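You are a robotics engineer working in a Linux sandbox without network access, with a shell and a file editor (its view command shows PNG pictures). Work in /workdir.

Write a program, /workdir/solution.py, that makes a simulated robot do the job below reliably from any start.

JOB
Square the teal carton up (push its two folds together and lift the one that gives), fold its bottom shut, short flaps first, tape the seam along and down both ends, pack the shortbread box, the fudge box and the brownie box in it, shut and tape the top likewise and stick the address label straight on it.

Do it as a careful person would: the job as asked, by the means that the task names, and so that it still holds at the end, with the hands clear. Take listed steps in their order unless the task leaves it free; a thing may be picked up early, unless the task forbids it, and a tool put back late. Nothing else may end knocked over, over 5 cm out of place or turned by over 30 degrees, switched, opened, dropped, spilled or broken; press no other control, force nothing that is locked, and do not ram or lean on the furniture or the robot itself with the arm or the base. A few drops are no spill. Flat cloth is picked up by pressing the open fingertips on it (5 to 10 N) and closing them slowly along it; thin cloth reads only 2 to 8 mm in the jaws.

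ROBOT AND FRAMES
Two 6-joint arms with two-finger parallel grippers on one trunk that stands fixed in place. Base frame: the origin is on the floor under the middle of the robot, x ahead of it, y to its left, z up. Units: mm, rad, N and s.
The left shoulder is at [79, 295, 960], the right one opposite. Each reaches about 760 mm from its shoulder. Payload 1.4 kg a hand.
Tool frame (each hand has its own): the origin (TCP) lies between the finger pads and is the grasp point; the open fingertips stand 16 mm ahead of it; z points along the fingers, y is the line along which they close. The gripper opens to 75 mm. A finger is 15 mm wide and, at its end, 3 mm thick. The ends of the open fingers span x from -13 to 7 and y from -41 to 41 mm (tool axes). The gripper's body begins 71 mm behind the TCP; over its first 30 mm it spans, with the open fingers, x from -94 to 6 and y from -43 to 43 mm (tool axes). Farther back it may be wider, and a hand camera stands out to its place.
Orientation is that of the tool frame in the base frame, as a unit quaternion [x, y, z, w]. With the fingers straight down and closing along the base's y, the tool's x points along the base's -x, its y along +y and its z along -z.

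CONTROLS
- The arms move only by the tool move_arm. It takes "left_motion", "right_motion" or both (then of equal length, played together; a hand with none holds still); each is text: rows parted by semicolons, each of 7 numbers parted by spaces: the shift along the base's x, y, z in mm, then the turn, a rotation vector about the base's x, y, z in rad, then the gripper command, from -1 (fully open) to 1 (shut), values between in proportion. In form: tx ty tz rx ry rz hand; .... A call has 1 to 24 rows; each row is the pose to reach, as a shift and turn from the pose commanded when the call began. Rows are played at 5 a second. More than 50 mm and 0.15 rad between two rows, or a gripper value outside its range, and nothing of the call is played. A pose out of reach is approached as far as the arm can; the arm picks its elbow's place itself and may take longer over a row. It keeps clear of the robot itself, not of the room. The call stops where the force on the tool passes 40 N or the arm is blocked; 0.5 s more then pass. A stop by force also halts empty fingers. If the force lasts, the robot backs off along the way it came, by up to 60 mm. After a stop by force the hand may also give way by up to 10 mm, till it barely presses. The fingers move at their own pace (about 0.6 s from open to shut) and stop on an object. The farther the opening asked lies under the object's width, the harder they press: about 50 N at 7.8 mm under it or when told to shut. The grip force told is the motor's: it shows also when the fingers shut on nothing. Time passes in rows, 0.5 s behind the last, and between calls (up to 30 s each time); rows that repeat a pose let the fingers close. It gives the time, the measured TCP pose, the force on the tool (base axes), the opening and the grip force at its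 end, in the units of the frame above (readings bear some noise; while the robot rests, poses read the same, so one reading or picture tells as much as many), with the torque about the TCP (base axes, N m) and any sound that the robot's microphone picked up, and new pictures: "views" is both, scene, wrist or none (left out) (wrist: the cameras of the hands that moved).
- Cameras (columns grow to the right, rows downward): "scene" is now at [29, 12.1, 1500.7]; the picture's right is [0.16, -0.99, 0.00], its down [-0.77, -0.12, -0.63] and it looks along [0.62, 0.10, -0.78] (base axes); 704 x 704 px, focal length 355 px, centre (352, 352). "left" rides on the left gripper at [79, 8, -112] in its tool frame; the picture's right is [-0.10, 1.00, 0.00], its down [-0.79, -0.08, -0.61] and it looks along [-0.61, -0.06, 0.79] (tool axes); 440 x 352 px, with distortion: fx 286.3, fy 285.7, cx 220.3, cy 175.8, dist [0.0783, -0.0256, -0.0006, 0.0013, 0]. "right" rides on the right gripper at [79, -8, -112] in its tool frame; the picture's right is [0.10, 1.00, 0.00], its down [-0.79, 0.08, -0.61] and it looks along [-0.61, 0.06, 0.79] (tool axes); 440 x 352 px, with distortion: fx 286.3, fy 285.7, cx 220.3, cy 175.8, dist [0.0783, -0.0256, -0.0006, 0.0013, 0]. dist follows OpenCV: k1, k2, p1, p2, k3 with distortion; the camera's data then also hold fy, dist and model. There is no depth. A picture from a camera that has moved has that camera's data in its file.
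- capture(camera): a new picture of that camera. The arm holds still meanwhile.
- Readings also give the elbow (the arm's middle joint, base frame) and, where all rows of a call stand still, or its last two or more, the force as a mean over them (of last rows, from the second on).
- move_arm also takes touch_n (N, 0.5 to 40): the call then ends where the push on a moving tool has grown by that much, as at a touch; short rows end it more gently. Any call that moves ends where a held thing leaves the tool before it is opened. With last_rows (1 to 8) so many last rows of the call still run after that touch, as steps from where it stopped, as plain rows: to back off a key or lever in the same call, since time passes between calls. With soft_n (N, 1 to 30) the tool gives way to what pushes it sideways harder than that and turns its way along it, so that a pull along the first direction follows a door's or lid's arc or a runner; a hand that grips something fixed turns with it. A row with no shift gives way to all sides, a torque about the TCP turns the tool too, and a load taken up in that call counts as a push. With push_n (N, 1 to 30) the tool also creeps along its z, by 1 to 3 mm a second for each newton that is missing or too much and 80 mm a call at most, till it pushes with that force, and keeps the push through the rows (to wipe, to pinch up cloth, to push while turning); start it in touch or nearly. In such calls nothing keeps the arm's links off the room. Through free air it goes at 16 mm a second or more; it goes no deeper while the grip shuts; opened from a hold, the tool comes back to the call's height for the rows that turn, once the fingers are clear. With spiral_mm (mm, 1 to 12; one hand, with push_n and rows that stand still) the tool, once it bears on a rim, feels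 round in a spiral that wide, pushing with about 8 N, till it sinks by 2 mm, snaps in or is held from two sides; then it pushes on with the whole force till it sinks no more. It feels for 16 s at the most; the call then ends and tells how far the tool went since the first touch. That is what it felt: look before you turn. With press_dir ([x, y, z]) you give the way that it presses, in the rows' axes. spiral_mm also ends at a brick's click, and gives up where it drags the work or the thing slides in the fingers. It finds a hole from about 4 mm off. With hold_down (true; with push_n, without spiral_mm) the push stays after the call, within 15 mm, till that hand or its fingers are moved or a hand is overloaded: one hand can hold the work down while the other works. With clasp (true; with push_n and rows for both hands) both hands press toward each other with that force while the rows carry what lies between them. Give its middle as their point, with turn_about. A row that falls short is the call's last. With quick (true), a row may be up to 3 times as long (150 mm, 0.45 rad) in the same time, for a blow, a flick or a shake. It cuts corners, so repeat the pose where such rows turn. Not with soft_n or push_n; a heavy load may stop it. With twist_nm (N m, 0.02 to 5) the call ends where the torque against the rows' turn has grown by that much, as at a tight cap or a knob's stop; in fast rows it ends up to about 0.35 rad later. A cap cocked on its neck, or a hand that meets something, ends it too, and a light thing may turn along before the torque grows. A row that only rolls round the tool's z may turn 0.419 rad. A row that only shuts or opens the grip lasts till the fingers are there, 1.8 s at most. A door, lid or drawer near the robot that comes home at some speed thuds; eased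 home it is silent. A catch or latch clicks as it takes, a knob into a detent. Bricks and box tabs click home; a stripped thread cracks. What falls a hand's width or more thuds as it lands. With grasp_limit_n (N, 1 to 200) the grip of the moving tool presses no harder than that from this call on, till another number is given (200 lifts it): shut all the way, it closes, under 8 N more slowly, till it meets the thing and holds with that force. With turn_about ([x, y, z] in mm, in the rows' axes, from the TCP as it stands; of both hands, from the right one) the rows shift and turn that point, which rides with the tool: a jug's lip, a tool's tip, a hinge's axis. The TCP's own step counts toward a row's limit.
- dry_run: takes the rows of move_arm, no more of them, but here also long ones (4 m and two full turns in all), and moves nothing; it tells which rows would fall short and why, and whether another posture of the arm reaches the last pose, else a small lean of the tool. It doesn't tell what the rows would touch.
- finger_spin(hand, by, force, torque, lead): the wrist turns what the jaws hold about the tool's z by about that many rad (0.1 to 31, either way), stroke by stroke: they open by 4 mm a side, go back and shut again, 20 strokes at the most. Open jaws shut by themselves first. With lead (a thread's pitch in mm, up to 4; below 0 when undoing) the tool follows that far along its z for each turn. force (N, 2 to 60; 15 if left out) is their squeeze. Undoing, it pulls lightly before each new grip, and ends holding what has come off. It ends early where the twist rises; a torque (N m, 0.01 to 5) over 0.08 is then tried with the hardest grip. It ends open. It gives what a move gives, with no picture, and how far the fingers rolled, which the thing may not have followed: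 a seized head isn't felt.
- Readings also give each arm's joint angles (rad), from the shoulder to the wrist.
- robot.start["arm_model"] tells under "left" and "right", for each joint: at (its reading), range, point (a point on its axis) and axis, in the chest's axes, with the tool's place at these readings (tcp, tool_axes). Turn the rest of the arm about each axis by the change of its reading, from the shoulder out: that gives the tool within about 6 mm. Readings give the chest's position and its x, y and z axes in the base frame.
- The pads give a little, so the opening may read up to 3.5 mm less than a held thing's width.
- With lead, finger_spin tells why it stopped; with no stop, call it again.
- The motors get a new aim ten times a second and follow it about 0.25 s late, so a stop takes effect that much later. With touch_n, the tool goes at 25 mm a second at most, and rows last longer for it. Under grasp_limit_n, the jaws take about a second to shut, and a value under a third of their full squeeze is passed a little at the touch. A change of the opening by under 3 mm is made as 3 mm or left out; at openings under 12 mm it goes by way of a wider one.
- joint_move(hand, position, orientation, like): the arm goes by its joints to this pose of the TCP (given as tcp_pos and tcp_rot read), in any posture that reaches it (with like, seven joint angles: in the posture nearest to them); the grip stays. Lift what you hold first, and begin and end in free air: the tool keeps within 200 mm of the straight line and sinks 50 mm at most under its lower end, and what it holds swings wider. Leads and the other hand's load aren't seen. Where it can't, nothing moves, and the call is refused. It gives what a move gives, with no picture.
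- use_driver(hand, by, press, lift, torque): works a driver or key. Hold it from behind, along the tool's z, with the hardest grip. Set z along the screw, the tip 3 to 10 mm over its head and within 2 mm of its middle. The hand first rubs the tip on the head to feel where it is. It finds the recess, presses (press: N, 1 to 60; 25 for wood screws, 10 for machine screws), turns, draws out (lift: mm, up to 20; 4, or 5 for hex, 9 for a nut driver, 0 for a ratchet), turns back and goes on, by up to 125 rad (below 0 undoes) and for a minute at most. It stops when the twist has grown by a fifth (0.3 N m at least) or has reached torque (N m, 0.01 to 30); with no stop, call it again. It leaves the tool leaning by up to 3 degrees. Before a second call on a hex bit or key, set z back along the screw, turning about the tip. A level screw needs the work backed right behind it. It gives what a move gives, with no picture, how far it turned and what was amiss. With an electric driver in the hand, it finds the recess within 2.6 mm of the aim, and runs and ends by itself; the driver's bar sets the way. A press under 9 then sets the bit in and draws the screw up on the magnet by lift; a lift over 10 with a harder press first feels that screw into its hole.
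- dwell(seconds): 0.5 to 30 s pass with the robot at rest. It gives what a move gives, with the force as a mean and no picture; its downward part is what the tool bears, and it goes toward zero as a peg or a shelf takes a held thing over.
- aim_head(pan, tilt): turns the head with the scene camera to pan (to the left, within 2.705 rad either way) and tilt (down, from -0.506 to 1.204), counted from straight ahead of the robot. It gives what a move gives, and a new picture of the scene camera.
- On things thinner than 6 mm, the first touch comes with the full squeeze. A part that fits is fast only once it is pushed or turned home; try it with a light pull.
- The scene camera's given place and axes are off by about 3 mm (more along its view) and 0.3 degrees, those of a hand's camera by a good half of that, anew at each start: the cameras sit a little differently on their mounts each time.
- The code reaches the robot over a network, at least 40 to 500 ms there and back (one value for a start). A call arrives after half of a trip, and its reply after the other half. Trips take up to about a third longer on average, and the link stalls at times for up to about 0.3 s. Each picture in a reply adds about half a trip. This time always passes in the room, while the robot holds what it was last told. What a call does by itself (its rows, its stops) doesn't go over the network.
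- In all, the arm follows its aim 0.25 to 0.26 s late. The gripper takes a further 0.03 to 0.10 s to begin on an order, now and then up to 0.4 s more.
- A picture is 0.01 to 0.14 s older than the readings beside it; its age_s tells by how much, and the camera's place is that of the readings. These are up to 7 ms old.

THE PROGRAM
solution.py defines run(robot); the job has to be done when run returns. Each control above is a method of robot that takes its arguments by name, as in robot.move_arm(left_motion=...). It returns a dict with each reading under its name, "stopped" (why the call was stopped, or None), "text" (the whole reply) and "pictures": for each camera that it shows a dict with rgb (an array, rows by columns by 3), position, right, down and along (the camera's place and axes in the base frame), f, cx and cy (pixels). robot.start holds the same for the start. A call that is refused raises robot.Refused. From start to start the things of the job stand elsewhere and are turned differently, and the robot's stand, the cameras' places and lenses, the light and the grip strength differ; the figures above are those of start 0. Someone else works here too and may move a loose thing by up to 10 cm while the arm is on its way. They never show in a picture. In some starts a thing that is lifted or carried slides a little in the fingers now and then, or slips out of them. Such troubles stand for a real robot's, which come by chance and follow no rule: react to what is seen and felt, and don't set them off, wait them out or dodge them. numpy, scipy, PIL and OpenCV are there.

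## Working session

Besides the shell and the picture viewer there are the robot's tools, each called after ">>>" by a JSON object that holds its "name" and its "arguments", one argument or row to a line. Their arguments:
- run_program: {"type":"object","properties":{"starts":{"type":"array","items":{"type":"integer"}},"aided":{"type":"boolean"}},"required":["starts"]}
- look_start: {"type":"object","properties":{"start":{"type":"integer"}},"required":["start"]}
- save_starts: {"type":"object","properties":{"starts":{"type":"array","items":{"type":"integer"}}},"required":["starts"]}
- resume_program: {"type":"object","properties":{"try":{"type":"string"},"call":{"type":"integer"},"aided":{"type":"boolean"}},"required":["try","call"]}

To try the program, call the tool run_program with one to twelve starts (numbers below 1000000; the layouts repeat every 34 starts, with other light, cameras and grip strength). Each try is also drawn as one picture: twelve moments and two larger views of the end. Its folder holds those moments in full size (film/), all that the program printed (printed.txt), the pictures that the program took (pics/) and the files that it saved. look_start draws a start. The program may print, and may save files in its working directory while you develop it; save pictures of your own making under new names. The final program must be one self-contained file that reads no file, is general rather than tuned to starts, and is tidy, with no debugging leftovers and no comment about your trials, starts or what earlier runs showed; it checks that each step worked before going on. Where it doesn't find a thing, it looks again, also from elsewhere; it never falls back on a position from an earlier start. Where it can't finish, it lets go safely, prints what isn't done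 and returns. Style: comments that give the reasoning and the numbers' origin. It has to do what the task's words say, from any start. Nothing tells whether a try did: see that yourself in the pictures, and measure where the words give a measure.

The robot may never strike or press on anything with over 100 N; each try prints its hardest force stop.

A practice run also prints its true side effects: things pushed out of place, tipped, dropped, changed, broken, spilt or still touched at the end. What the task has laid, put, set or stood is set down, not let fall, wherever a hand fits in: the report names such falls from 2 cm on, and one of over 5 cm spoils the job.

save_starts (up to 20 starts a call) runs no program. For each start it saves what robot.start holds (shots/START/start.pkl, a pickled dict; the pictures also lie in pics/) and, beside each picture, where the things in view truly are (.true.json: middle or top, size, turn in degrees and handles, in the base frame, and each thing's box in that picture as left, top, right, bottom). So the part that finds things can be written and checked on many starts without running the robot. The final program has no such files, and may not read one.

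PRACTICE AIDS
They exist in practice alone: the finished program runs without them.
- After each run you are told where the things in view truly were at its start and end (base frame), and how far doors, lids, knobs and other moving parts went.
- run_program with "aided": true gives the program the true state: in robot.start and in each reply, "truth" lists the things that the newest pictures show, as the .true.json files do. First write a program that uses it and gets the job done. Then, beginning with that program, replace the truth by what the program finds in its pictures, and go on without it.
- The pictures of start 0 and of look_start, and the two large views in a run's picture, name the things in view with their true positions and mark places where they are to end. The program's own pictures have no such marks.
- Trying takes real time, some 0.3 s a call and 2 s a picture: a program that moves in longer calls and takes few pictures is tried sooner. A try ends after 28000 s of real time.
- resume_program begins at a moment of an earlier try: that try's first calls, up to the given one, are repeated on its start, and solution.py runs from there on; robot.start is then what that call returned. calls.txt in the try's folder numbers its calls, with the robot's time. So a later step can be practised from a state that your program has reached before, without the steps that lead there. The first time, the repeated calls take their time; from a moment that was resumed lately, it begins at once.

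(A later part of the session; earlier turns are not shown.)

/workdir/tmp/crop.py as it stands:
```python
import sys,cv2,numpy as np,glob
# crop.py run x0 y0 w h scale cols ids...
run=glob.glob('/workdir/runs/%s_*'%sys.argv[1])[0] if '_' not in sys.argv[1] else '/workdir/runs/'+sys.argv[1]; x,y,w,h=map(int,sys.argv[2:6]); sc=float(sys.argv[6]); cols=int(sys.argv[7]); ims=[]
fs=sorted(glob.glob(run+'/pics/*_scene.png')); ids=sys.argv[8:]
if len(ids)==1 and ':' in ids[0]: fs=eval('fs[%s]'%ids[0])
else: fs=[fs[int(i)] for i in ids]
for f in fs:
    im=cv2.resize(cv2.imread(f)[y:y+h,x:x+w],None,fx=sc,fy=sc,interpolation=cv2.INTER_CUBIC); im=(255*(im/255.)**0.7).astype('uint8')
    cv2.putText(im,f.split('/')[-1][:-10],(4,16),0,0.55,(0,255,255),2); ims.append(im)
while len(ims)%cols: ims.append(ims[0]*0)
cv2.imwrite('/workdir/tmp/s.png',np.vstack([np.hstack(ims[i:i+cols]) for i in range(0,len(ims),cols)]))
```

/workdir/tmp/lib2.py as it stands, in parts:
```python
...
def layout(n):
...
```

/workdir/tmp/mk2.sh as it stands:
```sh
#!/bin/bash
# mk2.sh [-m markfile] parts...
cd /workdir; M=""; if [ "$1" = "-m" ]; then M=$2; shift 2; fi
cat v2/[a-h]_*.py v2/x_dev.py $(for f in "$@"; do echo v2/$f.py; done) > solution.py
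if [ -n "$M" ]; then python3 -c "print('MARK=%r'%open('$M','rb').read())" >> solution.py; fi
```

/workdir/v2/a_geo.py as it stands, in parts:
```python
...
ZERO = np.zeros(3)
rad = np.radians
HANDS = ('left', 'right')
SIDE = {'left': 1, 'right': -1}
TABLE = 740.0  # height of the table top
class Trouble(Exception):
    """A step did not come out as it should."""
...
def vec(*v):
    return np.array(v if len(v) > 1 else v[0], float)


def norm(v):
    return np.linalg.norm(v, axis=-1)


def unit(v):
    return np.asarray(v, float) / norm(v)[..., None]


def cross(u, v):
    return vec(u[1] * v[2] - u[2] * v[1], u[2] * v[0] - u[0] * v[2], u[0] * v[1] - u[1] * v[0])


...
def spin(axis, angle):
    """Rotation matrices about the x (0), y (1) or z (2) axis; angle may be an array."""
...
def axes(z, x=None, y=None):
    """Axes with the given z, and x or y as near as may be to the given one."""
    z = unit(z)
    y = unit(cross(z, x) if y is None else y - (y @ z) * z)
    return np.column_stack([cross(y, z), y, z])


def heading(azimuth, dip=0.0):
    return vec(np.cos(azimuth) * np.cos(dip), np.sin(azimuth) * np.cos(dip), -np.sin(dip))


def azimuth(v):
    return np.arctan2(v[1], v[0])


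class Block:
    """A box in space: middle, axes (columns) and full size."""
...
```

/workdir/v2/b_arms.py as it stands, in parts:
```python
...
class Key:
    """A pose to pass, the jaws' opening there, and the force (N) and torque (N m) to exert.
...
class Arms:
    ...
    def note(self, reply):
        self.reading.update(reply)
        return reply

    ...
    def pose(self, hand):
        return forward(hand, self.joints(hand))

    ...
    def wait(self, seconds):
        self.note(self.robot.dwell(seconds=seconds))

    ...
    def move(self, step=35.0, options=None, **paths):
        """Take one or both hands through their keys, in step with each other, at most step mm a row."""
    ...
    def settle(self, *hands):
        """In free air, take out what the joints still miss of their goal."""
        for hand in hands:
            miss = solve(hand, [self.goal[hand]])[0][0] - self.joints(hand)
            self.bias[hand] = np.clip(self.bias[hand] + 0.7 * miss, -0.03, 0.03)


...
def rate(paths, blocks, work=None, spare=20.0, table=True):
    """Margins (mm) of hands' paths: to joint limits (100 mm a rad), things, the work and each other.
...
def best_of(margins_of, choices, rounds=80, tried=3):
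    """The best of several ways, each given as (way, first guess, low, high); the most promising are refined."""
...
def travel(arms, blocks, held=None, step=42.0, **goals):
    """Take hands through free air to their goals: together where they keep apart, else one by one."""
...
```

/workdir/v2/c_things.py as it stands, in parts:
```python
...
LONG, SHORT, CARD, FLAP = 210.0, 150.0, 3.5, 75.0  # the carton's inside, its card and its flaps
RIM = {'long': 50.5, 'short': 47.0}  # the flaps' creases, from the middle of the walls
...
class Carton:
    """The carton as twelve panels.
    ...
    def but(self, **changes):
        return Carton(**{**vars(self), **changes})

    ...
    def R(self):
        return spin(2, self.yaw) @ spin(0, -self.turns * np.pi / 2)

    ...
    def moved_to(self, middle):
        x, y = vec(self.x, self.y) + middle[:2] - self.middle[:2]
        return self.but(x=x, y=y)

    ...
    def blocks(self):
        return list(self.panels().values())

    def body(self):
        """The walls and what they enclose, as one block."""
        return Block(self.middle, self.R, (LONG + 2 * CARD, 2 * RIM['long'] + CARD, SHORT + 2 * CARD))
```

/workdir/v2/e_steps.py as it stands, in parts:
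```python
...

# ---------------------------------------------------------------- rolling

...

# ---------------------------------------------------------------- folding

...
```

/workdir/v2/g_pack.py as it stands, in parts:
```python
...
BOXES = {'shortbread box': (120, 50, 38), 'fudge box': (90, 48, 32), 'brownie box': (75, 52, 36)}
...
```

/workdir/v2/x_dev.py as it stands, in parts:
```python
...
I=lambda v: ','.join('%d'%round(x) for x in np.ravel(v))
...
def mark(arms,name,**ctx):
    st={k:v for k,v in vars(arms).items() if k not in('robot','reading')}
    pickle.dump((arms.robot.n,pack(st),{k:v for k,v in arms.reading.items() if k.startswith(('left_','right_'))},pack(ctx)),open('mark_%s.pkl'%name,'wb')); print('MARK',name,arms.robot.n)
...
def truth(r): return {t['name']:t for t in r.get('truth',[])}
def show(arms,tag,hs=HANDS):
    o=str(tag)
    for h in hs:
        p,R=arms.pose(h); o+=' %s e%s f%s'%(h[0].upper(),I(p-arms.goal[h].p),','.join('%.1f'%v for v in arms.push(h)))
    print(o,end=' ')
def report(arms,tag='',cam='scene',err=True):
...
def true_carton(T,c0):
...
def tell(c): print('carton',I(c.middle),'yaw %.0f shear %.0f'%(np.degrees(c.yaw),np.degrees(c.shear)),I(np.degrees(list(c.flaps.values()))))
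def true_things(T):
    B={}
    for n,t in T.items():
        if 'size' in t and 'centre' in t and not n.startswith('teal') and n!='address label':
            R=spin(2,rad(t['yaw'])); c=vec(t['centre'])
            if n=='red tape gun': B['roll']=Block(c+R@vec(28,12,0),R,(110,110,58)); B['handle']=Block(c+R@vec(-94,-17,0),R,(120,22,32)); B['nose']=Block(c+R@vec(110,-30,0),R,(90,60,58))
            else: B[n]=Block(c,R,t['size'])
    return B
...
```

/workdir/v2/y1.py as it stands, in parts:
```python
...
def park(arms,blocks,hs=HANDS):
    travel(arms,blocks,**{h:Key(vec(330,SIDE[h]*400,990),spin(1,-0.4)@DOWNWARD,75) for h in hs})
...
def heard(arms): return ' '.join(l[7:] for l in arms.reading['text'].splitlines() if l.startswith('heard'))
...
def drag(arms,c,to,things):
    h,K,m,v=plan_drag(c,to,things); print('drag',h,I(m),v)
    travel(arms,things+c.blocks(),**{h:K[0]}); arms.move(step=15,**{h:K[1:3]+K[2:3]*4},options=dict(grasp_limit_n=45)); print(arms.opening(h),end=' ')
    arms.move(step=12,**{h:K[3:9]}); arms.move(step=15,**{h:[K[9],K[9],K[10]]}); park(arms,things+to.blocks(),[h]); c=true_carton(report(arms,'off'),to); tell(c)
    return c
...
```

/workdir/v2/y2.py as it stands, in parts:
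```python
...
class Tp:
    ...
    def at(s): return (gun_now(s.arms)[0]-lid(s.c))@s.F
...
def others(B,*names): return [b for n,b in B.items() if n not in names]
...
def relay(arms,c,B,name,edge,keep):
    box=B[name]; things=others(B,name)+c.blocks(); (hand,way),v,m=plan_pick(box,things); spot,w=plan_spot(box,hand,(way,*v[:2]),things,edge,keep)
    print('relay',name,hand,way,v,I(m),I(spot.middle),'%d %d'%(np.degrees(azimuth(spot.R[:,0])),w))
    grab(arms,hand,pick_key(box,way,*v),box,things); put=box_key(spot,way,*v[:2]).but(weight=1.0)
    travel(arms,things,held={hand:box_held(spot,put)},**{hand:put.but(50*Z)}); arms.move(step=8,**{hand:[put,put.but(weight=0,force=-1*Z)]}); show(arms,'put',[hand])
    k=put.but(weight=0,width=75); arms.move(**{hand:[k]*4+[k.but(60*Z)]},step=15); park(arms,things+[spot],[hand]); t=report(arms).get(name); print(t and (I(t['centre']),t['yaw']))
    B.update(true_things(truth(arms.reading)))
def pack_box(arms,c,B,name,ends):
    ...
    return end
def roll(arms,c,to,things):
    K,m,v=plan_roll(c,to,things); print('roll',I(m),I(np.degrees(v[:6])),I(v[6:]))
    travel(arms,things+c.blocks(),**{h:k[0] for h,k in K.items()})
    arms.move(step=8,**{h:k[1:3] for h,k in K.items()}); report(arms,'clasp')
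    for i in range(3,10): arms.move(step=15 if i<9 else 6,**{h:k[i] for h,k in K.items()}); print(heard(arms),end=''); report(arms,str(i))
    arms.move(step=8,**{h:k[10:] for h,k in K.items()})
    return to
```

```bash
cd /workdir && python3 tmp/crop.py 062 290 280 260 230 2.4 2 -8:-4; ls runs/062_start24/pics | tail -18 | tr '\n' ' '
```

```text
221_scene.json 221_scene.png 223_scene.json 223_scene.png 225_scene.json 225_scene.png 227_scene.json 227_scene.png 229_scene.json 229_scene.png 231_scene.json 231_scene.png 233_scene.json 233_scene.png 235_scene.json 235_scene.png 237_scene.json 237_scene.png 
```

View /workdir/tmp/s.png

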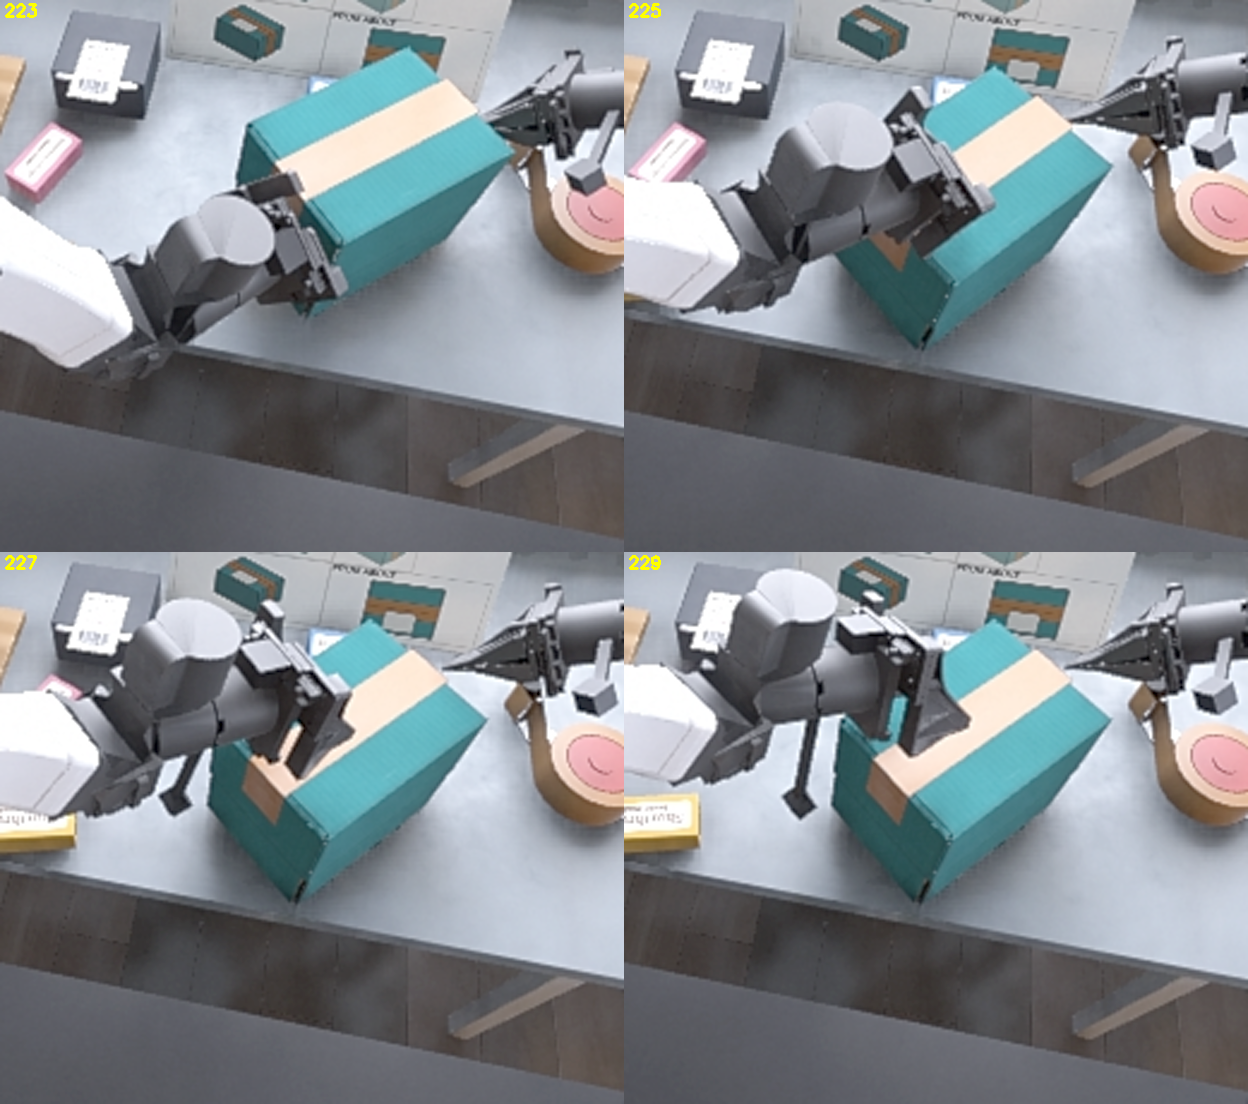

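```bash
cd /workdir && cat > v2/r8.py <<'E'
def zs(arms):
    T=truth(arms.note(arms.robot.capture(camera='scene'))); return I([T[n]['centre'][2]-866 if n in T else -99 for n in('teal carton','teal carton back wall','teal carton left wall','teal carton right wall')])
def main(arms,ctx):
    things=ctx['things']; c=ctx['c']; inward=c.R[:,0]
    def keys(F,dipL,wL,dz=-20):
        T=axes(heading(azimuth(inward),rad(dipL)),x=-Z); L=Key(c.middle-(LONG/2+CARD)*inward+7*T[:,0]+dz*Z,T,wL,F*inward)
        z=heading(azimuth(-inward)+rad(-60),rad(37)); T=axes(z,y=cross(Z,z))@spin(2,rad(60))
        return {'left':L,'right':Key(c.middle+(LONG/2+CARD)*inward+dz*Z+T@(np.clip(inward@T*3,-1,1)*(7,3,0)),T,0,-F*inward)}
    for F,dip,w in ((6,28,0),(12,28,0),(20,28,0),(12,28,60)):
        K=keys(F,dip,w); free={h:k.but(-20*unit(k.force),force=ZERO) for h,k in K.items()}
        travel(arms,things+c.blocks(),**free); arms.move(step=8,**{h:[k.but(force=ZERO),k] for h,k in K.items()}); show(arms,F); print(zs(arms))
        arms.move(step=30,**{h:k.but(30*Z) for h,k in K.items()}); print('  ',zs(arms),zs(arms),end=' '); arms.wait(1); print(zs(arms),end=' '); arms.wait(2); print(zs(arms),end=' '); show(arms,''); print()
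        arms.move(step=10,**{h:[k,k.but(force=ZERO),free[h]] for h,k in K.items()}); c=true_carton(report(arms),c); inward=c.R[:,0]
E
tmp/mk2.sh -m runs/061_start24/mark_taped.pkl y1 y2 r8 && python3 tmp/fake2.py 24 2>&1 | tail -3 | cut -c1-200
```

```text
   -99,-99,-99,-99 -99,-99,-99,-99 -99,-99,-99,-99 -99,-99,-99,-99 
.  
sim 32 s, cpu 0 s
```

>>> {"name": "resume_program", "arguments": {
  "try": "061_start24",
  "call": 177,
  "aided": true
}}

```text
start 24: the program ran to its end; ended at 442 s after 49 calls; force stops 0; side effects: none; picture: runs/063_start24/film.png
truly, at the start (base frame, mm): teal carton middle [475.0, -55.0, 742.0], turned -90.0 degrees; shortbread box middle [335.0, 226.0, 759.0], turned 105.0 degrees; teal carton inside top [430.0, -55.0, 818.0], turned -90.0 degrees; fudge box middle [483.0, 241.0, 756.0], turned 157.0 degrees; brownie box middle [641.0, -105.0, 758.0], turned -86.0 degrees; address label middle [593.0, 195.0, 815.0], turned -90.0 degrees; teal carton back bottom flap middle [386.0, -205.0, 751.0], turned to 0.0 degrees (shut 90.0, open 0.0); teal carton front bottom flap middle [386.0, -55.0, 742.0], turned to 0.0 degrees (shut 90.0, open 0.0); teal carton left bottom flap middle [390.0, -25.0, 748.0], turned to 0.0 degrees (shut 90.0, open 0.0); teal carton back wall middle [475.0, -205.0, 751.0], turned to 178.0 degrees (shut 90.0, open 0.0); swirl lollipop middle [448.0, 408.0, 779.0], turned -90.0 degrees; peppermint stick middle [401.0, 408.0, 772.0], turned 0.0 degrees; teal carton left wall middle [475.0, -25.0, 748.0], turned to 2.0 degrees (shut 90.0, open 0.0); teal carton back top flap middle [564.0, -205.0, 751.0], turned to 0.0 degrees (shut 90.0, open 0.0); green-dotted tree biscuit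 middle [555.0, 386.0, 783.0], turned 0.0 degrees; label feeder middle [631.0, 195.0, 777.0], turned -90.0 degrees
truly, at the end (base frame, mm): shortbread box middle [335.0, 226.0, 759.0], turned 105.0 degrees; fudge box middle [483.0, 241.0, 756.0], turned 157.0 degrees; brownie box middle [644.0, -105.0, 758.0], turned -88.0 degrees; address label middle [593.0, 195.0, 815.0], turned -90.0 degrees; teal carton left wall middle [570.0, -213.0, 866.0], turned to 89.7 degrees (shut 90.0, open 0.0); teal carton left top flap middle [570.0, -213.0, 782.0], turned to 0.1 degrees (shut 90.0, open 0.0); teal carton left bottom flap middle [546.0, -183.0, 912.0], turned to 92.2 degrees (shut 90.0, open 0.0); teal carton back bottom flap middle [472.0, -155.0, 917.0], turned to 90.3 degrees (shut 90.0, open 0.0); teal carton back wall middle [443.0, -180.0, 866.0], turned to 90.3 degrees (shut 90.0, open 0.0); carton leaflet middle [789.0, -80.0, 873.0], turned -90.0 degrees; label feeder middle [631.0, 195.0, 777.0], turned -90.0 degrees; red-dotted tree biscuit middle [555.0, 342.0, 779.0], turned 0.0 degrees; swirl lollipop middle [448.0, 408.0, 779.0], turned -90.0 degrees; peppermint stick middle [401.0, 408.0, 772.0], turned 0.0 degrees; green-dotted tree biscuit middle [555.0, 386.0, 783.0], turned 0.0 degrees; biscuit holder middle [510.0, 408.0, 755.0], turned -90.0 degrees
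truly, parts that move: teal carton back bottom flap turns from 90 (shut) to 0 (open) degrees: 0 at the start, 0 to 90.4 on the way, 90.3 at the end; teal carton front bottom flap turns from 90 (shut) to 0 (open) degrees: 0 at the start, 0 to 90.4 on the way, 90.3 at the end; teal carton left bottom flap turns from 90 (shut) to 0 (open) degrees: 0 at the start, 0 to 92.7 on the way, 92.2 at the end; teal carton back wall turns from 90 (shut) to 0 (open) degrees: 178 at the start, 90.3 to 178 on the way, 90.3 at the end; teal carton left wall turns from 90 (shut) to 0 (open) degrees: 2 at the start, 2 to 89.7 on the way, 89.7 at the end; teal carton back top flap turns from 90 (shut) to 0 (open) degrees: 0 at the start, 0 to 1.9 on the way, 0 at the end; teal carton right wall turns from 90 (shut) to 0 (open) degrees: 89.7 at the start, 89.7 to 89.7 on the way, 89.7 at the end; teal carton left top flap turns from 90 (shut) to 0 (open) degrees: 0.1 at the start, 0.1 to 0.1 on the way, 0.1 at the end
6 L e3,-1,3 f4.0,-4.9,-1.0 R e-5,4,-4 f-3.7,3.5,0.9 -99,0,0,0
   -99,18,27,22 42,6,26,22 63,-19,22,22 64,-20,22,22  L e2,0,1 f3.0,-3.8,-0.1 R e-7,4,-6 f-2.9,3.7,1.0 
 L e-2,1,-2 f0.5,-0.5,-0.4 R e0,-2,1 f0.3,0.6,-0.5 # bbf=90 btf=1 fbf=90 lbf=92 lw=89 rbf=90 | 538,-74,900 y128 t104
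12 L e2,-2,4 f6.6,-8.6,-0.1 R e-8,7,-6 f-7.4,7.6,1.1 -99,1,15,23
   68,33,42,59 68,33,42,59 68,34,42,60 69,34,42,61  L e4,-6,12 f6.5,-8.2,-1.0 R e-6,6,-7 f-7.0,7.6,2.0 
 L e0,1,-3 f-0.3,0.2,-0.1 R e0,-1,1 f0.4,0.2,0.0 # bbf=90 btf=1 fbf=90 lbf=92 lw=89 rbf=90 | 537,-77,899 y129 t104
20 L e4,-4,8 f12.6,-15.3,-1.2 R e-9,9,-5 f-12.6,12.9,2.0 -99,3,14,29
   -99,37,38,67 68,37,38,67 -99,39,39,68 -99,39,39,68  L e10,-10,32 f15.7,-18.8,-6.8 R e-9,4,-9 f-11.8,14.0,2.8 
 L e1,0,-1 f-0.7,0.7,0.4 R e-2,-1,-2 f0.8,0.3,0.4 # bbf=90 fbf=90 lbf=92 lw=89 rbf=90
12 L e2,-3,4 f6.1,-7.5,1.1 R e-7,6,-4 f-7.2,7.8,0.8 -99,4,0,8
   -99,44,23,42 -99,56,20,43 -99,61,19,43 -99,62,19,44  L e6,-6,14 f6.9,-8.5,-0.6 R e-6,4,-10 f-6.6,8.1,1.6 
 L e0,2,-1 f1.4,-1.5,-1.4 R e0,0,3 f0.7,0.2,-0.2 # bbf=90 fbf=90 lbf=92 lw=89 rbf=90
```

```bash
cd /workdir && python3 - <<'E'
s=open('v2/e_steps.py').read()
a=s.index('# ---------------------------------------------------------------- rolling'); b=s.index('# ---------------------------------------------------------------- folding')
open('tmp/old_roll.py','w').write(s[a:b])
new='''# ------------------------------------------------------------ turning over

CLASP = 6.0  # N; the carton weighs 1 N, and still swivels freely between two fingertips at this force
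PIVOT = RIM['short'] - 12  # from the middle of a short wall toward the top: 23 mm past the centre of gravity


def clasp_key(c, hand, pivot, v):
    """A corner of the shut fingertips on the short wall on the hand's own side."""
    turn, dip, roll = v[:3] if hand == 'left' else v[3:]
    inward = SIDE[hand] * c.R[:, 0]
    z = heading(azimuth(inward) + turn, dip)
    R = axes(z, y=cross(Z, z)) @ spin(2, roll)
    return Key(pivot - (LONG / 2 + CARD) * inward + R @ (np.clip(inward @ R * 3, -1, 1) * (7, 3, 0)), R, 0, CLASP * inward)


def upend_keys(c, to, aside, v):
    """Lifted between two fingertips near its open rim, the carton swings round by its own weight.

    The pivot lies a little aside of the middle, so that it starts to swing, and in a known direction.
    """
    start, end = [now.middle + now.R @ vec(0, PIVOT, aside) for now in (c, to)]
    over = vec(*(start + end)[:2] / 2, TABLE + 145)
    paths = {}
    for hand in HANDS:
        keys = [clasp_key(now, hand, p, v) for now, p in ((c, start), (c, over), (to, end))]
        first, last = [[k.but(-gap * unit(k.force), force=ZERO) for gap in (25, 0)] for k in keys[::2]]
        paths[hand] = first + [keys[0], keys[1].but(weight=0.5), keys[2]] + last[::-1]
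    return paths


def plan_upend(c, to, aside, things, rounds=150):
    # The ends of the carton sweep discs about the pivot, which the hands keep off.
    def margins(_, v):
        keys = {h: [k[i] for i in (0, 2, 3, 4, 6)] for h, k in upend_keys(c, to, aside, v).items()}
        middles = (keys['left'][i].p / 2 + keys['right'][i].p / 2 for i in range(5))
        swept = [[Block(m, spin(2, c.yaw), (LONG + 2 * CARD, 260, 260))] for m in middles]
        slant = [abs(k[1].R[:, :2].T @ unit(k[1].force)).min() for k in keys.values()]
        return np.r_[rate(keys, things, swept.__getitem__, 30), 150 * min(slant)]
    firsts = [[0.3, 0.55, 0, -1.0, 0.65, roll] for roll in (0.4, 1.0, 1.6)]
    _, v, margin = best_of(margins, [(None, first, [-0.7, 0.4, -1.8, -1.4, 0.4, -1.8], [0.7, 1.0, 1.8, 0.3, 1.2, 1.8]) for first in firsts], rounds)
    return upend_keys(c, to, aside, v), margin, v


'''
open('v2/e_steps.py','w').write(s[:a]+new+s[b:])
s=open('v2/y2.py').read(); s=s[:s.index('def roll(')]
s+='''def upend(arms,c,to,things,aside):
    K,m,v=plan_upend(c,to,aside,things); print('upend',I(m),I(np.degrees(v)))
    travel(arms,things+c.blocks(),**{h:k[0] for h,k in K.items()}); arms.settle(*HANDS)
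    arms.move(step=8,**{h:k[1:3] for h,k in K.items()}); report(arms,'clasp')
    arms.move(step=5,**{h:k[3] for h,k in K.items()})
    for i in range(5):
        T=truth(arms.note(arms.robot.capture(camera='scene'))); print([(n[12:],I(t['centre']),t.get('tilt')) for n,t in T.items() if n in('teal carton','teal carton back wall')],heard(arms)); arms.wait(0.7)
    arms.move(step=5,**{h:k[4] for h,k in K.items()}); print(heard(arms)); report(arms,'down')
    arms.move(step=8,**{h:k[5:] for h,k in K.items()}); print(heard(arms))
    park(arms,things+to.blocks()); c=true_carton(report(arms,'upended'),to); tell(c); return c
'''
open('v2/y2.py','w').write(s)
E
cat > v2/r7.py <<'E'
def main(arms,ctx):
    things=ctx['things']; c=ctx['c']
    c=upend(arms,c,c.but(turns=3).moved_to(vec(475,-140,0)),things,-8)
    mark(arms,'upright',c=c,things=things)
E
cat > tmp/t1.py <<'E'
exec(open('/workdir/tmp/lib2.py').read())
C,B=layout(24); th=list(B.values())
for x,y,yaw in ((480,-135,-52),(520,-150,-55),(450,-200,-58)):
    c=Carton(0,0,rad(yaw),1,rad(90)).moved_to(vec(x,y,0)); to=c.but(turns=3).moved_to(c.middle)
    t=time.time(); K,m,v=plan_upend(c,to,-8,th); print(x,y,yaw,I(m),'|',I(np.degrees(v)),'%.1fs'%(time.time()-t),I(K['left'][2].p+K['right'][2].p-2*c.middle),I(K['left'][4].p+K['right'][4].p-2*to.middle))
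E
python3 tmp/t1.py; tmp/mk2.sh -m runs/061_start24/mark_taped.pkl y1 y2 r7 && python3 tmp/fake2.py 24 2>&1 | tail -2 | cut -c1-200
```

```text
480 -135 -52 54,45,74,26,85,32,32,90,18,97,144,40 | -2,23,41,-51,23,77 1.1s -20,-11,-63 5,9,77
520 -150 -55 62,70,81,26,85,35,30,95,14,93,140,37 | 0,23,50,-56,26,77 1.1s -21,-9,-64 6,9,76
450 -200 -58 61,68,75,27,85,32,33,89,17,95,146,39 | -2,23,42,-48,27,52 1.1s -21,-10,-66 6,7,74

sim 19 s, cpu 1 s
```

>>> {"name": "resume_program", "arguments": {
  "try": "061_start24",
  "call": 177,
  "aided": true
}}

```text
start 24: the program ran to its end; ended at 419 s after 20 calls; force stops 0; side effects: none; picture: runs/064_start24/film.png
truly, at the start (base frame, mm): teal carton middle [475.0, -55.0, 742.0], turned -90.0 degrees; shortbread box middle [335.0, 226.0, 759.0], turned 105.0 degrees; teal carton inside top [430.0, -55.0, 818.0], turned -90.0 degrees; fudge box middle [483.0, 241.0, 756.0], turned 157.0 degrees; brownie box middle [641.0, -105.0, 758.0], turned -86.0 degrees; address label middle [593.0, 195.0, 815.0], turned -90.0 degrees; teal carton back bottom flap middle [386.0, -205.0, 751.0], turned to 0.0 degrees (shut 90.0, open 0.0); teal carton front bottom flap middle [386.0, -55.0, 742.0], turned to 0.0 degrees (shut 90.0, open 0.0); teal carton left bottom flap middle [390.0, -25.0, 748.0], turned to 0.0 degrees (shut 90.0, open 0.0); teal carton back wall middle [475.0, -205.0, 751.0], turned to 178.0 degrees (shut 90.0, open 0.0); swirl lollipop middle [448.0, 408.0, 779.0], turned -90.0 degrees; peppermint stick middle [401.0, 408.0, 772.0], turned 0.0 degrees; teal carton left wall middle [475.0, -25.0, 748.0], turned to 2.0 degrees (shut 90.0, open 0.0); teal carton back top flap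 middle [564.0, -205.0, 751.0], turned to 0.0 degrees (shut 90.0, open 0.0); green-dotted tree biscuit middle [555.0, 386.0, 783.0], turned 0.0 degrees; label feeder middle [631.0, 195.0, 777.0], turned -90.0 degrees
truly, at the end (base frame, mm): teal carton middle [409.0, -200.0, 792.0], turned 131.0 degrees; shortbread box middle [335.0, 226.0, 759.0], turned 105.0 degrees; fudge box middle [483.0, 241.0, 756.0], turned 157.0 degrees; brownie box middle [643.0, -105.0, 758.0], turned -89.0 degrees; address label middle [593.0, 195.0, 815.0], turned -90.0 degrees; teal carton front top flap middle [409.0, -200.0, 881.0], turned to 1.2 degrees (shut 90.0, open 0.0); swirl lollipop middle [448.0, 408.0, 779.0], turned -90.0 degrees; peppermint stick middle [401.0, 408.0, 772.0], turned 0.0 degrees; swirl lollipop middle [448.0, 468.0, 779.0], turned -90.0 degrees; teal carton left top flap middle [537.0, -229.0, 877.0], turned to 0.1 degrees (shut 90.0, open 0.0); red tape gun middle [511.0, -436.0, 769.0], turned 64.0 degrees; gingerbread roof middle [555.0, 430.0, 792.0], turned 0.0 degrees; biscuit holder middle [510.0, 408.0, 755.0], turned -90.0 degrees; gingerbread roof middle [555.0, 474.0, 792.0], turned 0.0 degrees; green-dotted tree biscuit middle [555.0, 386.0, 783.0], turned 0.0 degrees; red-dotted tree biscuit middle [555.0, 342.0, 779.0], turned 0.0 degrees
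truly, parts that move: teal carton back bottom flap turns from 90 (shut) to 0 (open) degrees: 0 at the start, 0 to 90.4 on the way, 90.3 at the end; teal carton front bottom flap turns from 90 (shut) to 0 (open) degrees: 0 at the start, 0 to 90.4 on the way, 90.3 at the end; teal carton left bottom flap turns from 90 (shut) to 0 (open) degrees: 0 at the start, 0 to 92.7 on the way, 90.2 at the end; teal carton back wall turns from 90 (shut) to 0 (open) degrees: 178 at the start, 90.3 to 178 on the way, 90.3 at the end; teal carton left wall turns from 90 (shut) to 0 (open) degrees: 2 at the start, 2 to 89.7 on the way, 89.7 at the end; teal carton back top flap turns from 90 (shut) to 0 (open) degrees: 0 at the start, 0 to 0.8 on the way, 0.8 at the end; teal carton right wall turns from 90 (shut) to 0 (open) degrees: 89.7 at the start, 89.7 to 89.7 on the way, 89.7 at the end; teal carton left top flap turns from 90 (shut) to 0 (open) degrees: 0.1 at the start, 0.1 to 0.1 on the way, 0.1 at the end
upend 49,50,82,27,85,36,28,94,16,96,143,34 -2,23,50,-54,25,76
clasp L e-2,2,-7 f4.3,-5.1,-0.1 R e2,-5,-1 f-5.0,5.5,0.4 # bbf=90 fbf=90 lbf=92 lw=89 rbf=90
[('', '404,-189,833', 86), ('back wall', '521,-90,845', None)] 
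[('', '418,-177,807', 67), ('back wall', '526,-86,867', None)] 
[('', '418,-177,807', 67), ('back wall', '526,-87,868', None)] 
[('', '418,-177,807', 67), ('back wall', '526,-87,868', None)] 
[('', '418,-177,807', 67), ('back wall', '526,-87,868', None)] 

down L e2,-1,1 f0.6,-1.6,2.7 R e7,-7,7 f-5.6,6.2,-0.3 # bbf=90 fbf=90 lbf=90 lw=89 | 410,-202,792 y131 t90

upended L e3,2,3 f1.1,0.2,-3.4 R e-1,-1,0 f-0.6,0.5,1.3 # | 409,-200,792 y131 t90
carton 466,-149,792 yaw -48 shear 90 90,91,90,93,1,0,1,0
MARK upright 196
```

```bash
cd /workdir && cat v2/g_pack.py; cat tmp/fake2.py | head -40
```

```text
# ----------------------------------------------------------------- packing

BOXES = {'shortbread box': (120, 50, 38), 'fudge box': (90, 48, 32), 'brownie box': (75, 52, 36)}
GRIP_DEPTH = 14.0  # fingertips under a box's top: any deeper and the wrist would come between the flaps


def box_key(box, way, along, pitch, width=0.0):
    """The jaws across a box, so far from its middle; way says toward which end the camera points."""
    ahead, up = way * box.R[:, 0], box.R[:, 2]
    R = axes(ahead * np.sin(pitch) - up * np.cos(pitch), x=ahead)
    return Key(box.middle + along * ahead + (box.size[2] / 2 - GRIP_DEPTH) * up, R, width)


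def box_held(box, key):
    """Balls that cover a box in the hand."""
    points = [box.at(x, y, 0) for x in np.linspace(-1, 1, 4) * (box.size[0] / 2 - 12) for y in (-12, 12)]
    return np.column_stack([(points - key.p) @ key.R, np.full(8, box.size[2] / 2)])


def slot(c, name, end):
    """A box's place in the carton. All lie flat, since the short flaps are bent down to 38 mm over the floor.

    The fingers thicken by 16 degrees, so the first box is leant to get it near the far wall.
    """
    along, across, lean = {'shortbread box': (28, 39, rad(14)), 'fudge box': (47, -24, 0), 'brownie box': (52, -24, 0)}[name]
    length, size = c.R[:, 0], vec(BOXES[name])
    middle = c.middle + end * along * length + across * cross(Z, length)
    middle[2] = TABLE + 2 * CARD + size[2] / 2 + 25 * lean + 1
    return Block(middle, spin(2, c.yaw) @ spin(0, lean), size)


def pack_keys(c, name, end, out, pitch):
    """Down between the flaps, the fingertips so far out from the carton's middle toward the camera's side."""
    place, length, width = slot(c, name, end), c.R[:, 0], cross(Z, c.R[:, 0])
    along = out - end * (place.middle - c.middle) @ length
    key = box_key(place, end, along, pitch)
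    lengthwise, across = [((c.middle - place.middle) @ a) * a for a in (length, width)]
    entry = from_vector(rad(16) * length) @ spin(2, c.yaw) @ place.R.T @ key.R  # the wrist can't point straight down so high
    return [key.but(178 * Z + 0.4 * lengthwise + 0.7 * across, R=entry), key.but(120 * Z + 0.1 * lengthwise + 0.6 * across),
            key.but(85 * Z + 0.5 * across), key.but(50 * Z), key], along


def plan_pack(c, box, name, ends, things):
    def margins(way, v):
        keys, along = pack_keys(c, name, way[1], *v)
        grip = box_key(box, way[0], along, v[1], 75)
        return np.r_[rate({'right': [grip, grip.but(80 * Z)]}, things + c.blocks()), rate({'right': keys[::2]}, things), 40 - abs(v[0] - 40)]
    return best_of(margins, [((take, end), [40, 0.27], [36, 0.22], [50, 0.36]) for take in (1, -1) for end in ends], 25)


def pick_key(box, way, along, pitch, skew, lean):
    """A far box is taken a little askew and leaning; it turns into the jaws as they shut."""
    key = box_key(box, way, along, pitch, 75)
    key.p[2] = max(key.p[2], TABLE + 8 + 37 * abs(np.sin(lean)))
    return key.but(R=spin(2, skew) @ from_vector(lean * box.R[:, 0]) @ key.R)


def plan_pick(box, things):
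    """The best grip on a box, as nearly square as reach allows."""
    def margins(way, v):
        grip = pick_key(box, way[1], *v)
        return np.r_[rate({way[0]: [grip, grip.but(35 * Z)]}, things, table=False), 45 - 15 * abs(v[1])]
    for skew, lean in ((0, 0), (0.1, 0.12), (0.2, 0.26)):
        choices = [((hand, way), [-15 * pitch, pitch, s, t], [-18, -0.9, -skew, -lean], [18, 0.7, skew, lean])
                   for hand in HANDS for way in (1, -1) for pitch in (-0.8, -0.3, 0.3, 0.7) for s in {-skew, skew} for t in {-lean, lean}]
        plan = best_of(margins, choices, 40, 2)
        if plan[2].min() > 15:
            break
    return plan


def plan_spot(box, hand, grip, things, edge, keep_clear):
    """Where to put a box down so that the right hand can take it from there for packing."""
    spots = [Block((x, y, box.middle[2]), spin(2, yaw), box.size) for x in np.arange(edge + 50, 600, 30)
             for y in range(-420, 330, 30) for yaw in rad(np.arange(0, 360, 30))]
    middles = vec([spot.middle for spot in spots])
    ends = middles + np.multiply.outer((-1, 0, 1), vec([spot.R[:, 0] for spot in spots]) * (box.size[0] / 2 - 26))
    room = np.min([b.distance(ends).min(0) for b in things + keep_clear] + [ends[..., 0].min(0) - edge + 10], 0) - 37

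    def reach(hand, *grip):
        keys = [box_key(spot, *grip) for spot in spots]
        return 100 * solve(hand, keys)[2]
    packing = np.maximum(reach('right', 1, 0, 0.27), reach('right', -1, 0, 0.27))
    rough = np.minimum(np.minimum(room, reach(hand, *grip)), 40) + 0.5 * np.clip(packing, -40, 30)

    def worth(i):
        put = box_key(spots[i], *grip, 75)
        takes = [rate({'right': [box_key(spots[i], way, 0, 0.27, 75)]}, things + keep_clear[:1]).min() for way in (1, -1)]
        return min(room[i], rate({hand: [put, put.but(60 * Z)]}, things).min(), 30) + 0.5 * np.clip(max(takes), -40, 25)
    i = max(np.argsort(-rough)[:60], key=worth)
    return spots[i], worth(i)
import sys,pickle,numpy as np,os
os.chdir('/workdir/tmp'); G={}; exec(compile(open('../solution.py').read(),'../solution.py','exec'),G); globals().update({k:G[k] for k in('vec','from_vector','inverse','SIDE','Rotation')})
class Fake:
    class Refused(Exception): pass
    def __init__(s,n):
        s.start=pickle.load(open(f'../shots/{n}/start.pkl','rb')); s.T=list(pickle.load(open('layouts.pkl','rb'))[n].values()); s.start['truth']=s.T; s.t=0
        s.P={h:(vec(s.start[h+'_tcp_pos']),Rotation.from_quat(s.start[h+'_tcp_rot']).as_matrix(),-1) for h in SIDE}
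        s.T=[t for t in s.T if not t['name'].startswith('teal')]
        if not any('gun' in t['name'] for t in s.T): s.T.append({'name':'red tape gun','centre':[504,-428,769],'size':[307,125,58],'yaw':5,'tilt':0,'handles':[[412,-453,769]]})
    def rep(s):
        r={'stopped':None,'text':'','truth':s.T,'pictures':s.start['pictures']}
        for h,(p,R,g) in s.P.items():
            q,_=inverse(h,p+16*R[:,2],R); k=SIDE[h]
            r.update({h+'_tcp_pos':p,h+'_tcp_rot':Rotation.from_matrix(R).as_quat(),h+'_force':[0,0,0],h+'_ft_torque':[0,0,0],h+'_grip_width':max(3.2,37.5*(1-g)),h+'_joint angles':[-k*q[0],q[1],0,q[2],q[3],k*q[4]+np.pi/2,-k*q[5]]})
        return r
    def move_arm(s,**kw):
        for h in SIDE:
            if h+'_motion' in kw:
                rows=kw[h+'_motion'].split(';'); v=vec([float(x) for x in rows[-1].split()]); p,R,g=s.P[h]; s.P[h]=(p+v[:3],from_vector(v[3:6])@R,v[6])
        s.t+=0.8+len(rows)/5
        return s.rep()
    def __getattr__(s,k): return lambda **kw:s.rep()
G['show']=lambda *a,**k: None; G['report']=lambda b,tag='',*a,**k: (print('.',tag,end=' '),G['truth'](b.robot.capture()))[1]
f=Fake(int(sys.argv[1]) if len(sys.argv)>1 else 24)
if G['MARK']:
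    st=G['unpack'](pickle.loads(G['MARK'])[1]); f.P={h:st['commanded'][h]+(1-st['goal'][h].width/37.5,) for h in SIDE}; f.start.update(f.rep())
import time; t=time.time(); G['run'](f); print('\nsim %.0f s, cpu %.0f s'%(f.t,time.time()-t))
```

```bash
cd /workdir && cat > v2/r7.py <<'E'
def main(arms,ctx):
    c=ctx['c']; T=truth(arms.robot.start); T.update(report(arms,err=False)); B=true_things(T)
    B['leaflet']=Block((789,-80,873),np.eye(3),(60,400,266)); B['label feeder']=Block((631,195,777),np.eye(3),(118,120,75)); B.pop('carton leaflet',0)
    c=drag(arms,c,c.but(yaw=rad(-57)).moved_to(vec(470,-150,0)),others(B))
    keep=[c.body(),Block(c.middle,spin(2,c.yaw),(330,270,200))]
    relay(arms,c,B,'brownie box',330,keep); mark(arms,'relayed',c=c,B=B)
    ends=(1,-1)
    for name in BOXES:
        end=pack_box(arms,c,B,name,ends)
        if end is None: relay(arms,c,B,name,330,keep); end=pack_box(arms,c,B,name,ends)
        if end is None: raise Trouble('cannot')
        if name=='fudge box': ends=(-end,)
    mark(arms,'packed',c=c,B=B)
E
tmp/mk2.sh -m runs/064_start24/mark_upright.pkl y1 y2 r7 && python3 tmp/fake2.py 24 2>&1 | tail -22 | cut -c1-200
```

```text
.  drag right 31,106,183,43,125 [25.    0.46]
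3.2 . off carton 470,-150,792 yaw -57 shear 90 90,91,90,93,1,0,1,0
relay brownie box right 1 [ 3.01 -0.44 -0.2   0.26] 7,4,125,38 380,60,758 150 25
grab 3.2 .  ('641,-105,758', -86.0)
MARK relayed 214
pack shortbread box 1 1 [36.    0.36] -25,50,46,125,42,93,57,125,36
relay shortbread box left 1 [ 4.5 -0.3  0.   0. ] 70,54,125,40 410,120,759 119 34
grab 3.2 .  ('335,226,759', 105.0)
pack shortbread box 1 1 [36.    0.36] -25,50,46,125,42,93,57,125,36
TROUBLE cannot [1139, 1373]

sim 65 s, cpu 3 s
```

>>> {"name": "resume_program", "arguments": {
  "try": "064_start24",
  "call": 196,
  "aided": true
}}

```text
start 24: the program ran to its end; ended at 450 s after 13 calls; force stops 0; side effects: none; picture: runs/065_start24/film.png
truly, at the start (base frame, mm): teal carton middle [475.0, -55.0, 742.0], turned -90.0 degrees; shortbread box middle [335.0, 226.0, 759.0], turned 105.0 degrees; teal carton inside top [430.0, -55.0, 818.0], turned -90.0 degrees; fudge box middle [483.0, 241.0, 756.0], turned 157.0 degrees; brownie box middle [641.0, -105.0, 758.0], turned -86.0 degrees; address label middle [593.0, 195.0, 815.0], turned -90.0 degrees; teal carton back bottom flap middle [386.0, -205.0, 751.0], turned to 0.0 degrees (shut 90.0, open 0.0); teal carton front bottom flap middle [386.0, -55.0, 742.0], turned to 0.0 degrees (shut 90.0, open 0.0); teal carton left bottom flap middle [390.0, -25.0, 748.0], turned to 0.0 degrees (shut 90.0, open 0.0); teal carton back wall middle [475.0, -205.0, 751.0], turned to 178.0 degrees (shut 90.0, open 0.0); swirl lollipop middle [448.0, 408.0, 779.0], turned -90.0 degrees; peppermint stick middle [401.0, 408.0, 772.0], turned 0.0 degrees; teal carton left wall middle [475.0, -25.0, 748.0], turned to 2.0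 degrees (shut 90.0, open 0.0); teal carton back top flap middle [564.0, -205.0, 751.0], turned to 0.0 degrees (shut 90.0, open 0.0); green-dotted tree biscuit middle [555.0, 386.0, 783.0], turned 0.0 degrees; label feeder middle [631.0, 195.0, 777.0], turned -90.0 degrees
truly, at the end (base frame, mm): shortbread box middle [335.0, 226.0, 759.0], turned 105.0 degrees; fudge box middle [483.0, 241.0, 756.0], turned 157.0 degrees; brownie box middle [645.0, -114.0, 758.0], turned -105.0 degrees; address label middle [593.0, 195.0, 815.0], turned -90.0 degrees; teal carton back wall middle [537.0, -109.0, 792.0], turned to 90.3 degrees (shut 90.0, open 0.0); teal carton back top flap middle [537.0, -109.0, 881.0], turned to 0.8 degrees (shut 90.0, open 0.0); carton leaflet middle [789.0, -80.0, 873.0], turned -90.0 degrees; teal carton left wall middle [530.0, -240.0, 792.0], turned to 89.7 degrees (shut 90.0, open 0.0); teal carton left top flap middle [530.0, -240.0, 877.0], turned to 0.1 degrees (shut 90.0, open 0.0); swirl lollipop middle [448.0, 408.0, 779.0], turned -90.0 degrees; peppermint stick middle [401.0, 408.0, 772.0], turned 0.0 degrees; swirl lollipop middle [448.0, 468.0, 779.0], turned -90.0 degrees; gingerbread roof middle [555.0, 430.0, 792.0], turned 0.0 degrees; biscuit holder middle [510.0, 408.0, 755.0], turned -90.0 degrees; label feeder middle [631.0, 195.0, 777.0], turned -90.0 degrees; gingerbread roof middle [555.0, 474.0, 792.0], turned 0.0 degrees
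truly, parts that move: teal carton back bottom flap turns from 90 (shut) to 0 (open) degrees: 0 at the start, 0 to 90.4 on the way, 90.3 at the end; teal carton front bottom flap turns from 90 (shut) to 0 (open) degrees: 0 at the start, 0 to 90.4 on the way, 90.3 at the end; teal carton left bottom flap turns from 90 (shut) to 0 (open) degrees: 0 at the start, 0 to 92.7 on the way, 90 at the end; teal carton back wall turns from 90 (shut) to 0 (open) degrees: 178 at the start, 90.3 to 178 on the way, 90.3 at the end; teal carton left wall turns from 90 (shut) to 0 (open) degrees: 2 at the start, 2 to 89.7 on the way, 89.7 at the end; teal carton back top flap turns from 90 (shut) to 0 (open) degrees: 0 at the start, 0 to 0.8 on the way, 0.8 at the end; teal carton right wall turns from 90 (shut) to 0 (open) degrees: 89.7 at the start, 89.7 to 89.7 on the way, 89.7 at the end; teal carton left top flap turns from 90 (shut) to 0 (open) degrees: 0.1 at the start, 0.1 to 0.1 on the way, 0.1 at the end
# | 409,-200,792 y131 t90
drag right 31,106,183,43,125 [25.    0.46]
2.6 off L e2,1,2 f1.0,0.2,-2.8 R e-1,-1,2 f-0.2,0.3,-0.1 # | 409,-191,792 y122 t90
carton 473,-150,792 yaw -58 shear 90 90,91,90,93,1,0,1,0
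relay brownie box right 1 [10.43 -0.44 -0.19  0.26] 9,0,125,38 380,-390,758 90 28
grab 56.0 TROUBLE stopped in row 4 (right hand): the held thing left the tool; the commanded pose is now the measured one [1139, 1368, 1337, 1333, 316, 344]
```

```bash
cd /workdir && cat > v2/r8.py <<'E'
def main(arms,ctx):
    c=ctx['c']; T=truth(arms.robot.start); T.update(report(arms,err=False)); B=true_things(T); name='brownie box'
    B['leaflet']=Block((789,-80,873),np.eye(3),(60,400,266)); B.pop('carton leaflet',0)
    for N,shift,turn in ((3,vec(0,50,0),0),(6,vec(-40,20,0),0),(5,vec(0,0,0),35),(2,vec(20,-40,0),0)):
        box=B[name]; z=heading(rad(10),rad(52)); k=Key(box.at(0,0,18),axes(z,x=-Z),44); k=k.but(-6*k.R[:,0]*0+4*Z)
        travel(arms,others(B)+c.blocks(),right=k.but(30*Z)); arms.settle('right'); arms.move(step=8,right=[k,k.but(force=-N*Z)]); show(arms,N,['right']); p0=arms.pose('right')[0]
        arms.move(step=8,right=k.but(shift,R=spin(2,rad(turn))@k.R,force=-N*Z+0.4*N*shift/max(1,norm(shift)))); show(arms,I(arms.pose('right')[0]-p0),['right'])
        k=arms.goal['right'].but(force=ZERO); arms.move(step=10,right=[k,k.but(40*Z)]); T=truth(arms.robot.capture(camera='right')); T.update(truth(arms.robot.capture(camera='scene'))); B.update(true_things(T)); print('box',I(B[name].middle-box.middle),T[name]['yaw'])
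E
tmp/mk2.sh -m runs/064_start24/mark_upright.pkl y1 y2 r8 && python3 tmp/fake2.py 24 2>&1 | tail -3 | cut -c1-200
```

```text
box 0,0,0 -86.0

sim 36 s, cpu 0 s
```

>>> {"name": "resume_program", "arguments": {
  "try": "064_start24",
  "call": 196,
  "aided": true
}}

```text
start 24: the program ran to its end; ended at 454 s after 26 calls; force stops 0; side effects: oc carton back top is still touched; picture: runs/066_start24/film.png
truly, at the start (base frame, mm): teal carton middle [475.0, -55.0, 742.0], turned -90.0 degrees; shortbread box middle [335.0, 226.0, 759.0], turned 105.0 degrees; teal carton inside top [430.0, -55.0, 818.0], turned -90.0 degrees; fudge box middle [483.0, 241.0, 756.0], turned 157.0 degrees; brownie box middle [641.0, -105.0, 758.0], turned -86.0 degrees; address label middle [593.0, 195.0, 815.0], turned -90.0 degrees; teal carton back bottom flap middle [386.0, -205.0, 751.0], turned to 0.0 degrees (shut 90.0, open 0.0); teal carton front bottom flap middle [386.0, -55.0, 742.0], turned to 0.0 degrees (shut 90.0, open 0.0); teal carton left bottom flap middle [390.0, -25.0, 748.0], turned to 0.0 degrees (shut 90.0, open 0.0); teal carton back wall middle [475.0, -205.0, 751.0], turned to 178.0 degrees (shut 90.0, open 0.0); swirl lollipop middle [448.0, 408.0, 779.0], turned -90.0 degrees; peppermint stick middle [401.0, 408.0, 772.0], turned 0.0 degrees; teal carton left wall middle [475.0, -25.0, 748.0], turned to 2.0 degrees (shut 90.0, open 0.0); teal carton back top flap middle [564.0, -205.0, 751.0], turned to 0.0 degrees (shut 90.0, open 0.0); green-dotted tree biscuit middle [555.0, 386.0, 783.0], turned 0.0 degrees; label feeder middle [631.0, 195.0, 777.0], turned -90.0 degrees
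truly, at the end (base frame, mm): shortbread box middle [335.0, 226.0, 759.0], turned 105.0 degrees; fudge box middle [483.0, 241.0, 756.0], turned 157.0 degrees; brownie box middle [613.0, -71.0, 758.0], turned -87.0 degrees; address label middle [593.0, 195.0, 815.0], turned -90.0 degrees; teal carton back wall middle [564.0, -50.0, 792.0], turned to 90.3 degrees (shut 90.0, open 0.0); teal carton back top flap middle [563.0, -50.0, 881.0], turned to 1.3 degrees (shut 90.0, open 0.0); teal carton left wall middle [497.0, -163.0, 792.0], turned to 89.7 degrees (shut 90.0, open 0.0); teal carton left top flap middle [497.0, -163.0, 877.0], turned to 0.2 degrees (shut 90.0, open 0.0); carton leaflet middle [789.0, -80.0, 873.0], turned -90.0 degrees; swirl lollipop middle [448.0, 408.0, 779.0], turned -90.0 degrees; peppermint stick middle [401.0, 408.0, 772.0], turned 0.0 degrees; swirl lollipop middle [448.0, 468.0, 779.0], turned -90.0 degrees; label feeder middle [631.0, 195.0, 777.0], turned -90.0 degrees; gingerbread roof middle [555.0, 430.0, 792.0], turned 0.0 degrees; biscuit holder middle [510.0, 408.0, 755.0], turned -90.0 degrees; gingerbread roof middle [555.0, 474.0, 792.0], turned 0.0 degrees
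truly, parts that move: teal carton back bottom flap turns from 90 (shut) to 0 (open) degrees: 0 at the start, 0 to 90.3 on the way, 90.2 at the end; teal carton front bottom flap turns from 90 (shut) to 0 (open) degrees: 0 at the start, 0 to 90.3 on the way, 90.3 at the end; teal carton left bottom flap turns from 90 (shut) to 0 (open) degrees: 0 at the start, 0 to 90.2 on the way, 89.9 at the end; teal carton back wall turns from 90 (shut) to 0 (open) degrees: 178 at the start, 90.3 to 178 on the way, 90.3 at the end; teal carton left wall turns from 90 (shut) to 0 (open) degrees: 2 at the start, 2 to 89.7 on the way, 89.7 at the end; teal carton back top flap turns from 90 (shut) to 0 (open) degrees: 0 at the start, -3.6 to 3.5 on the way, 1.3 at the end; teal carton front top flap turns from 90 (shut) to 0 (open) degrees: 1.2 at the start, 1 to 1.2 on the way, 1 at the end; teal carton left top flap turns from 90 (shut) to 0 (open) degrees: 0.1 at the start, 0.1 to 0.2 on the way, 0.2 at the end
# | 409,-200,792 y131 t90
3 R e20,10,38 f0.9,-0.1,-8.4 -16,34,-30 R e3,-6,7 f1.3,2.6,-5.4 box 0,19,0 -88.0
6 R e3,1,6 f0.4,0.0,-6.9 -38,18,1 R e5,-1,6 f-2.8,1.0,-6.1 box -31,15,0 -87.0
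5 R e1,0,5 f1.0,0.3,-6.3 -2,-2,0 R e-1,-2,5 f2.1,1.4,-7.4 box 1,0,0 -87.0
2 R e25,15,39 f-1.1,-0.9,-6.2 22,-43,6 R e27,12,45 f0.8,-1.0,-8.1 box 0,0,0 -87.0
```

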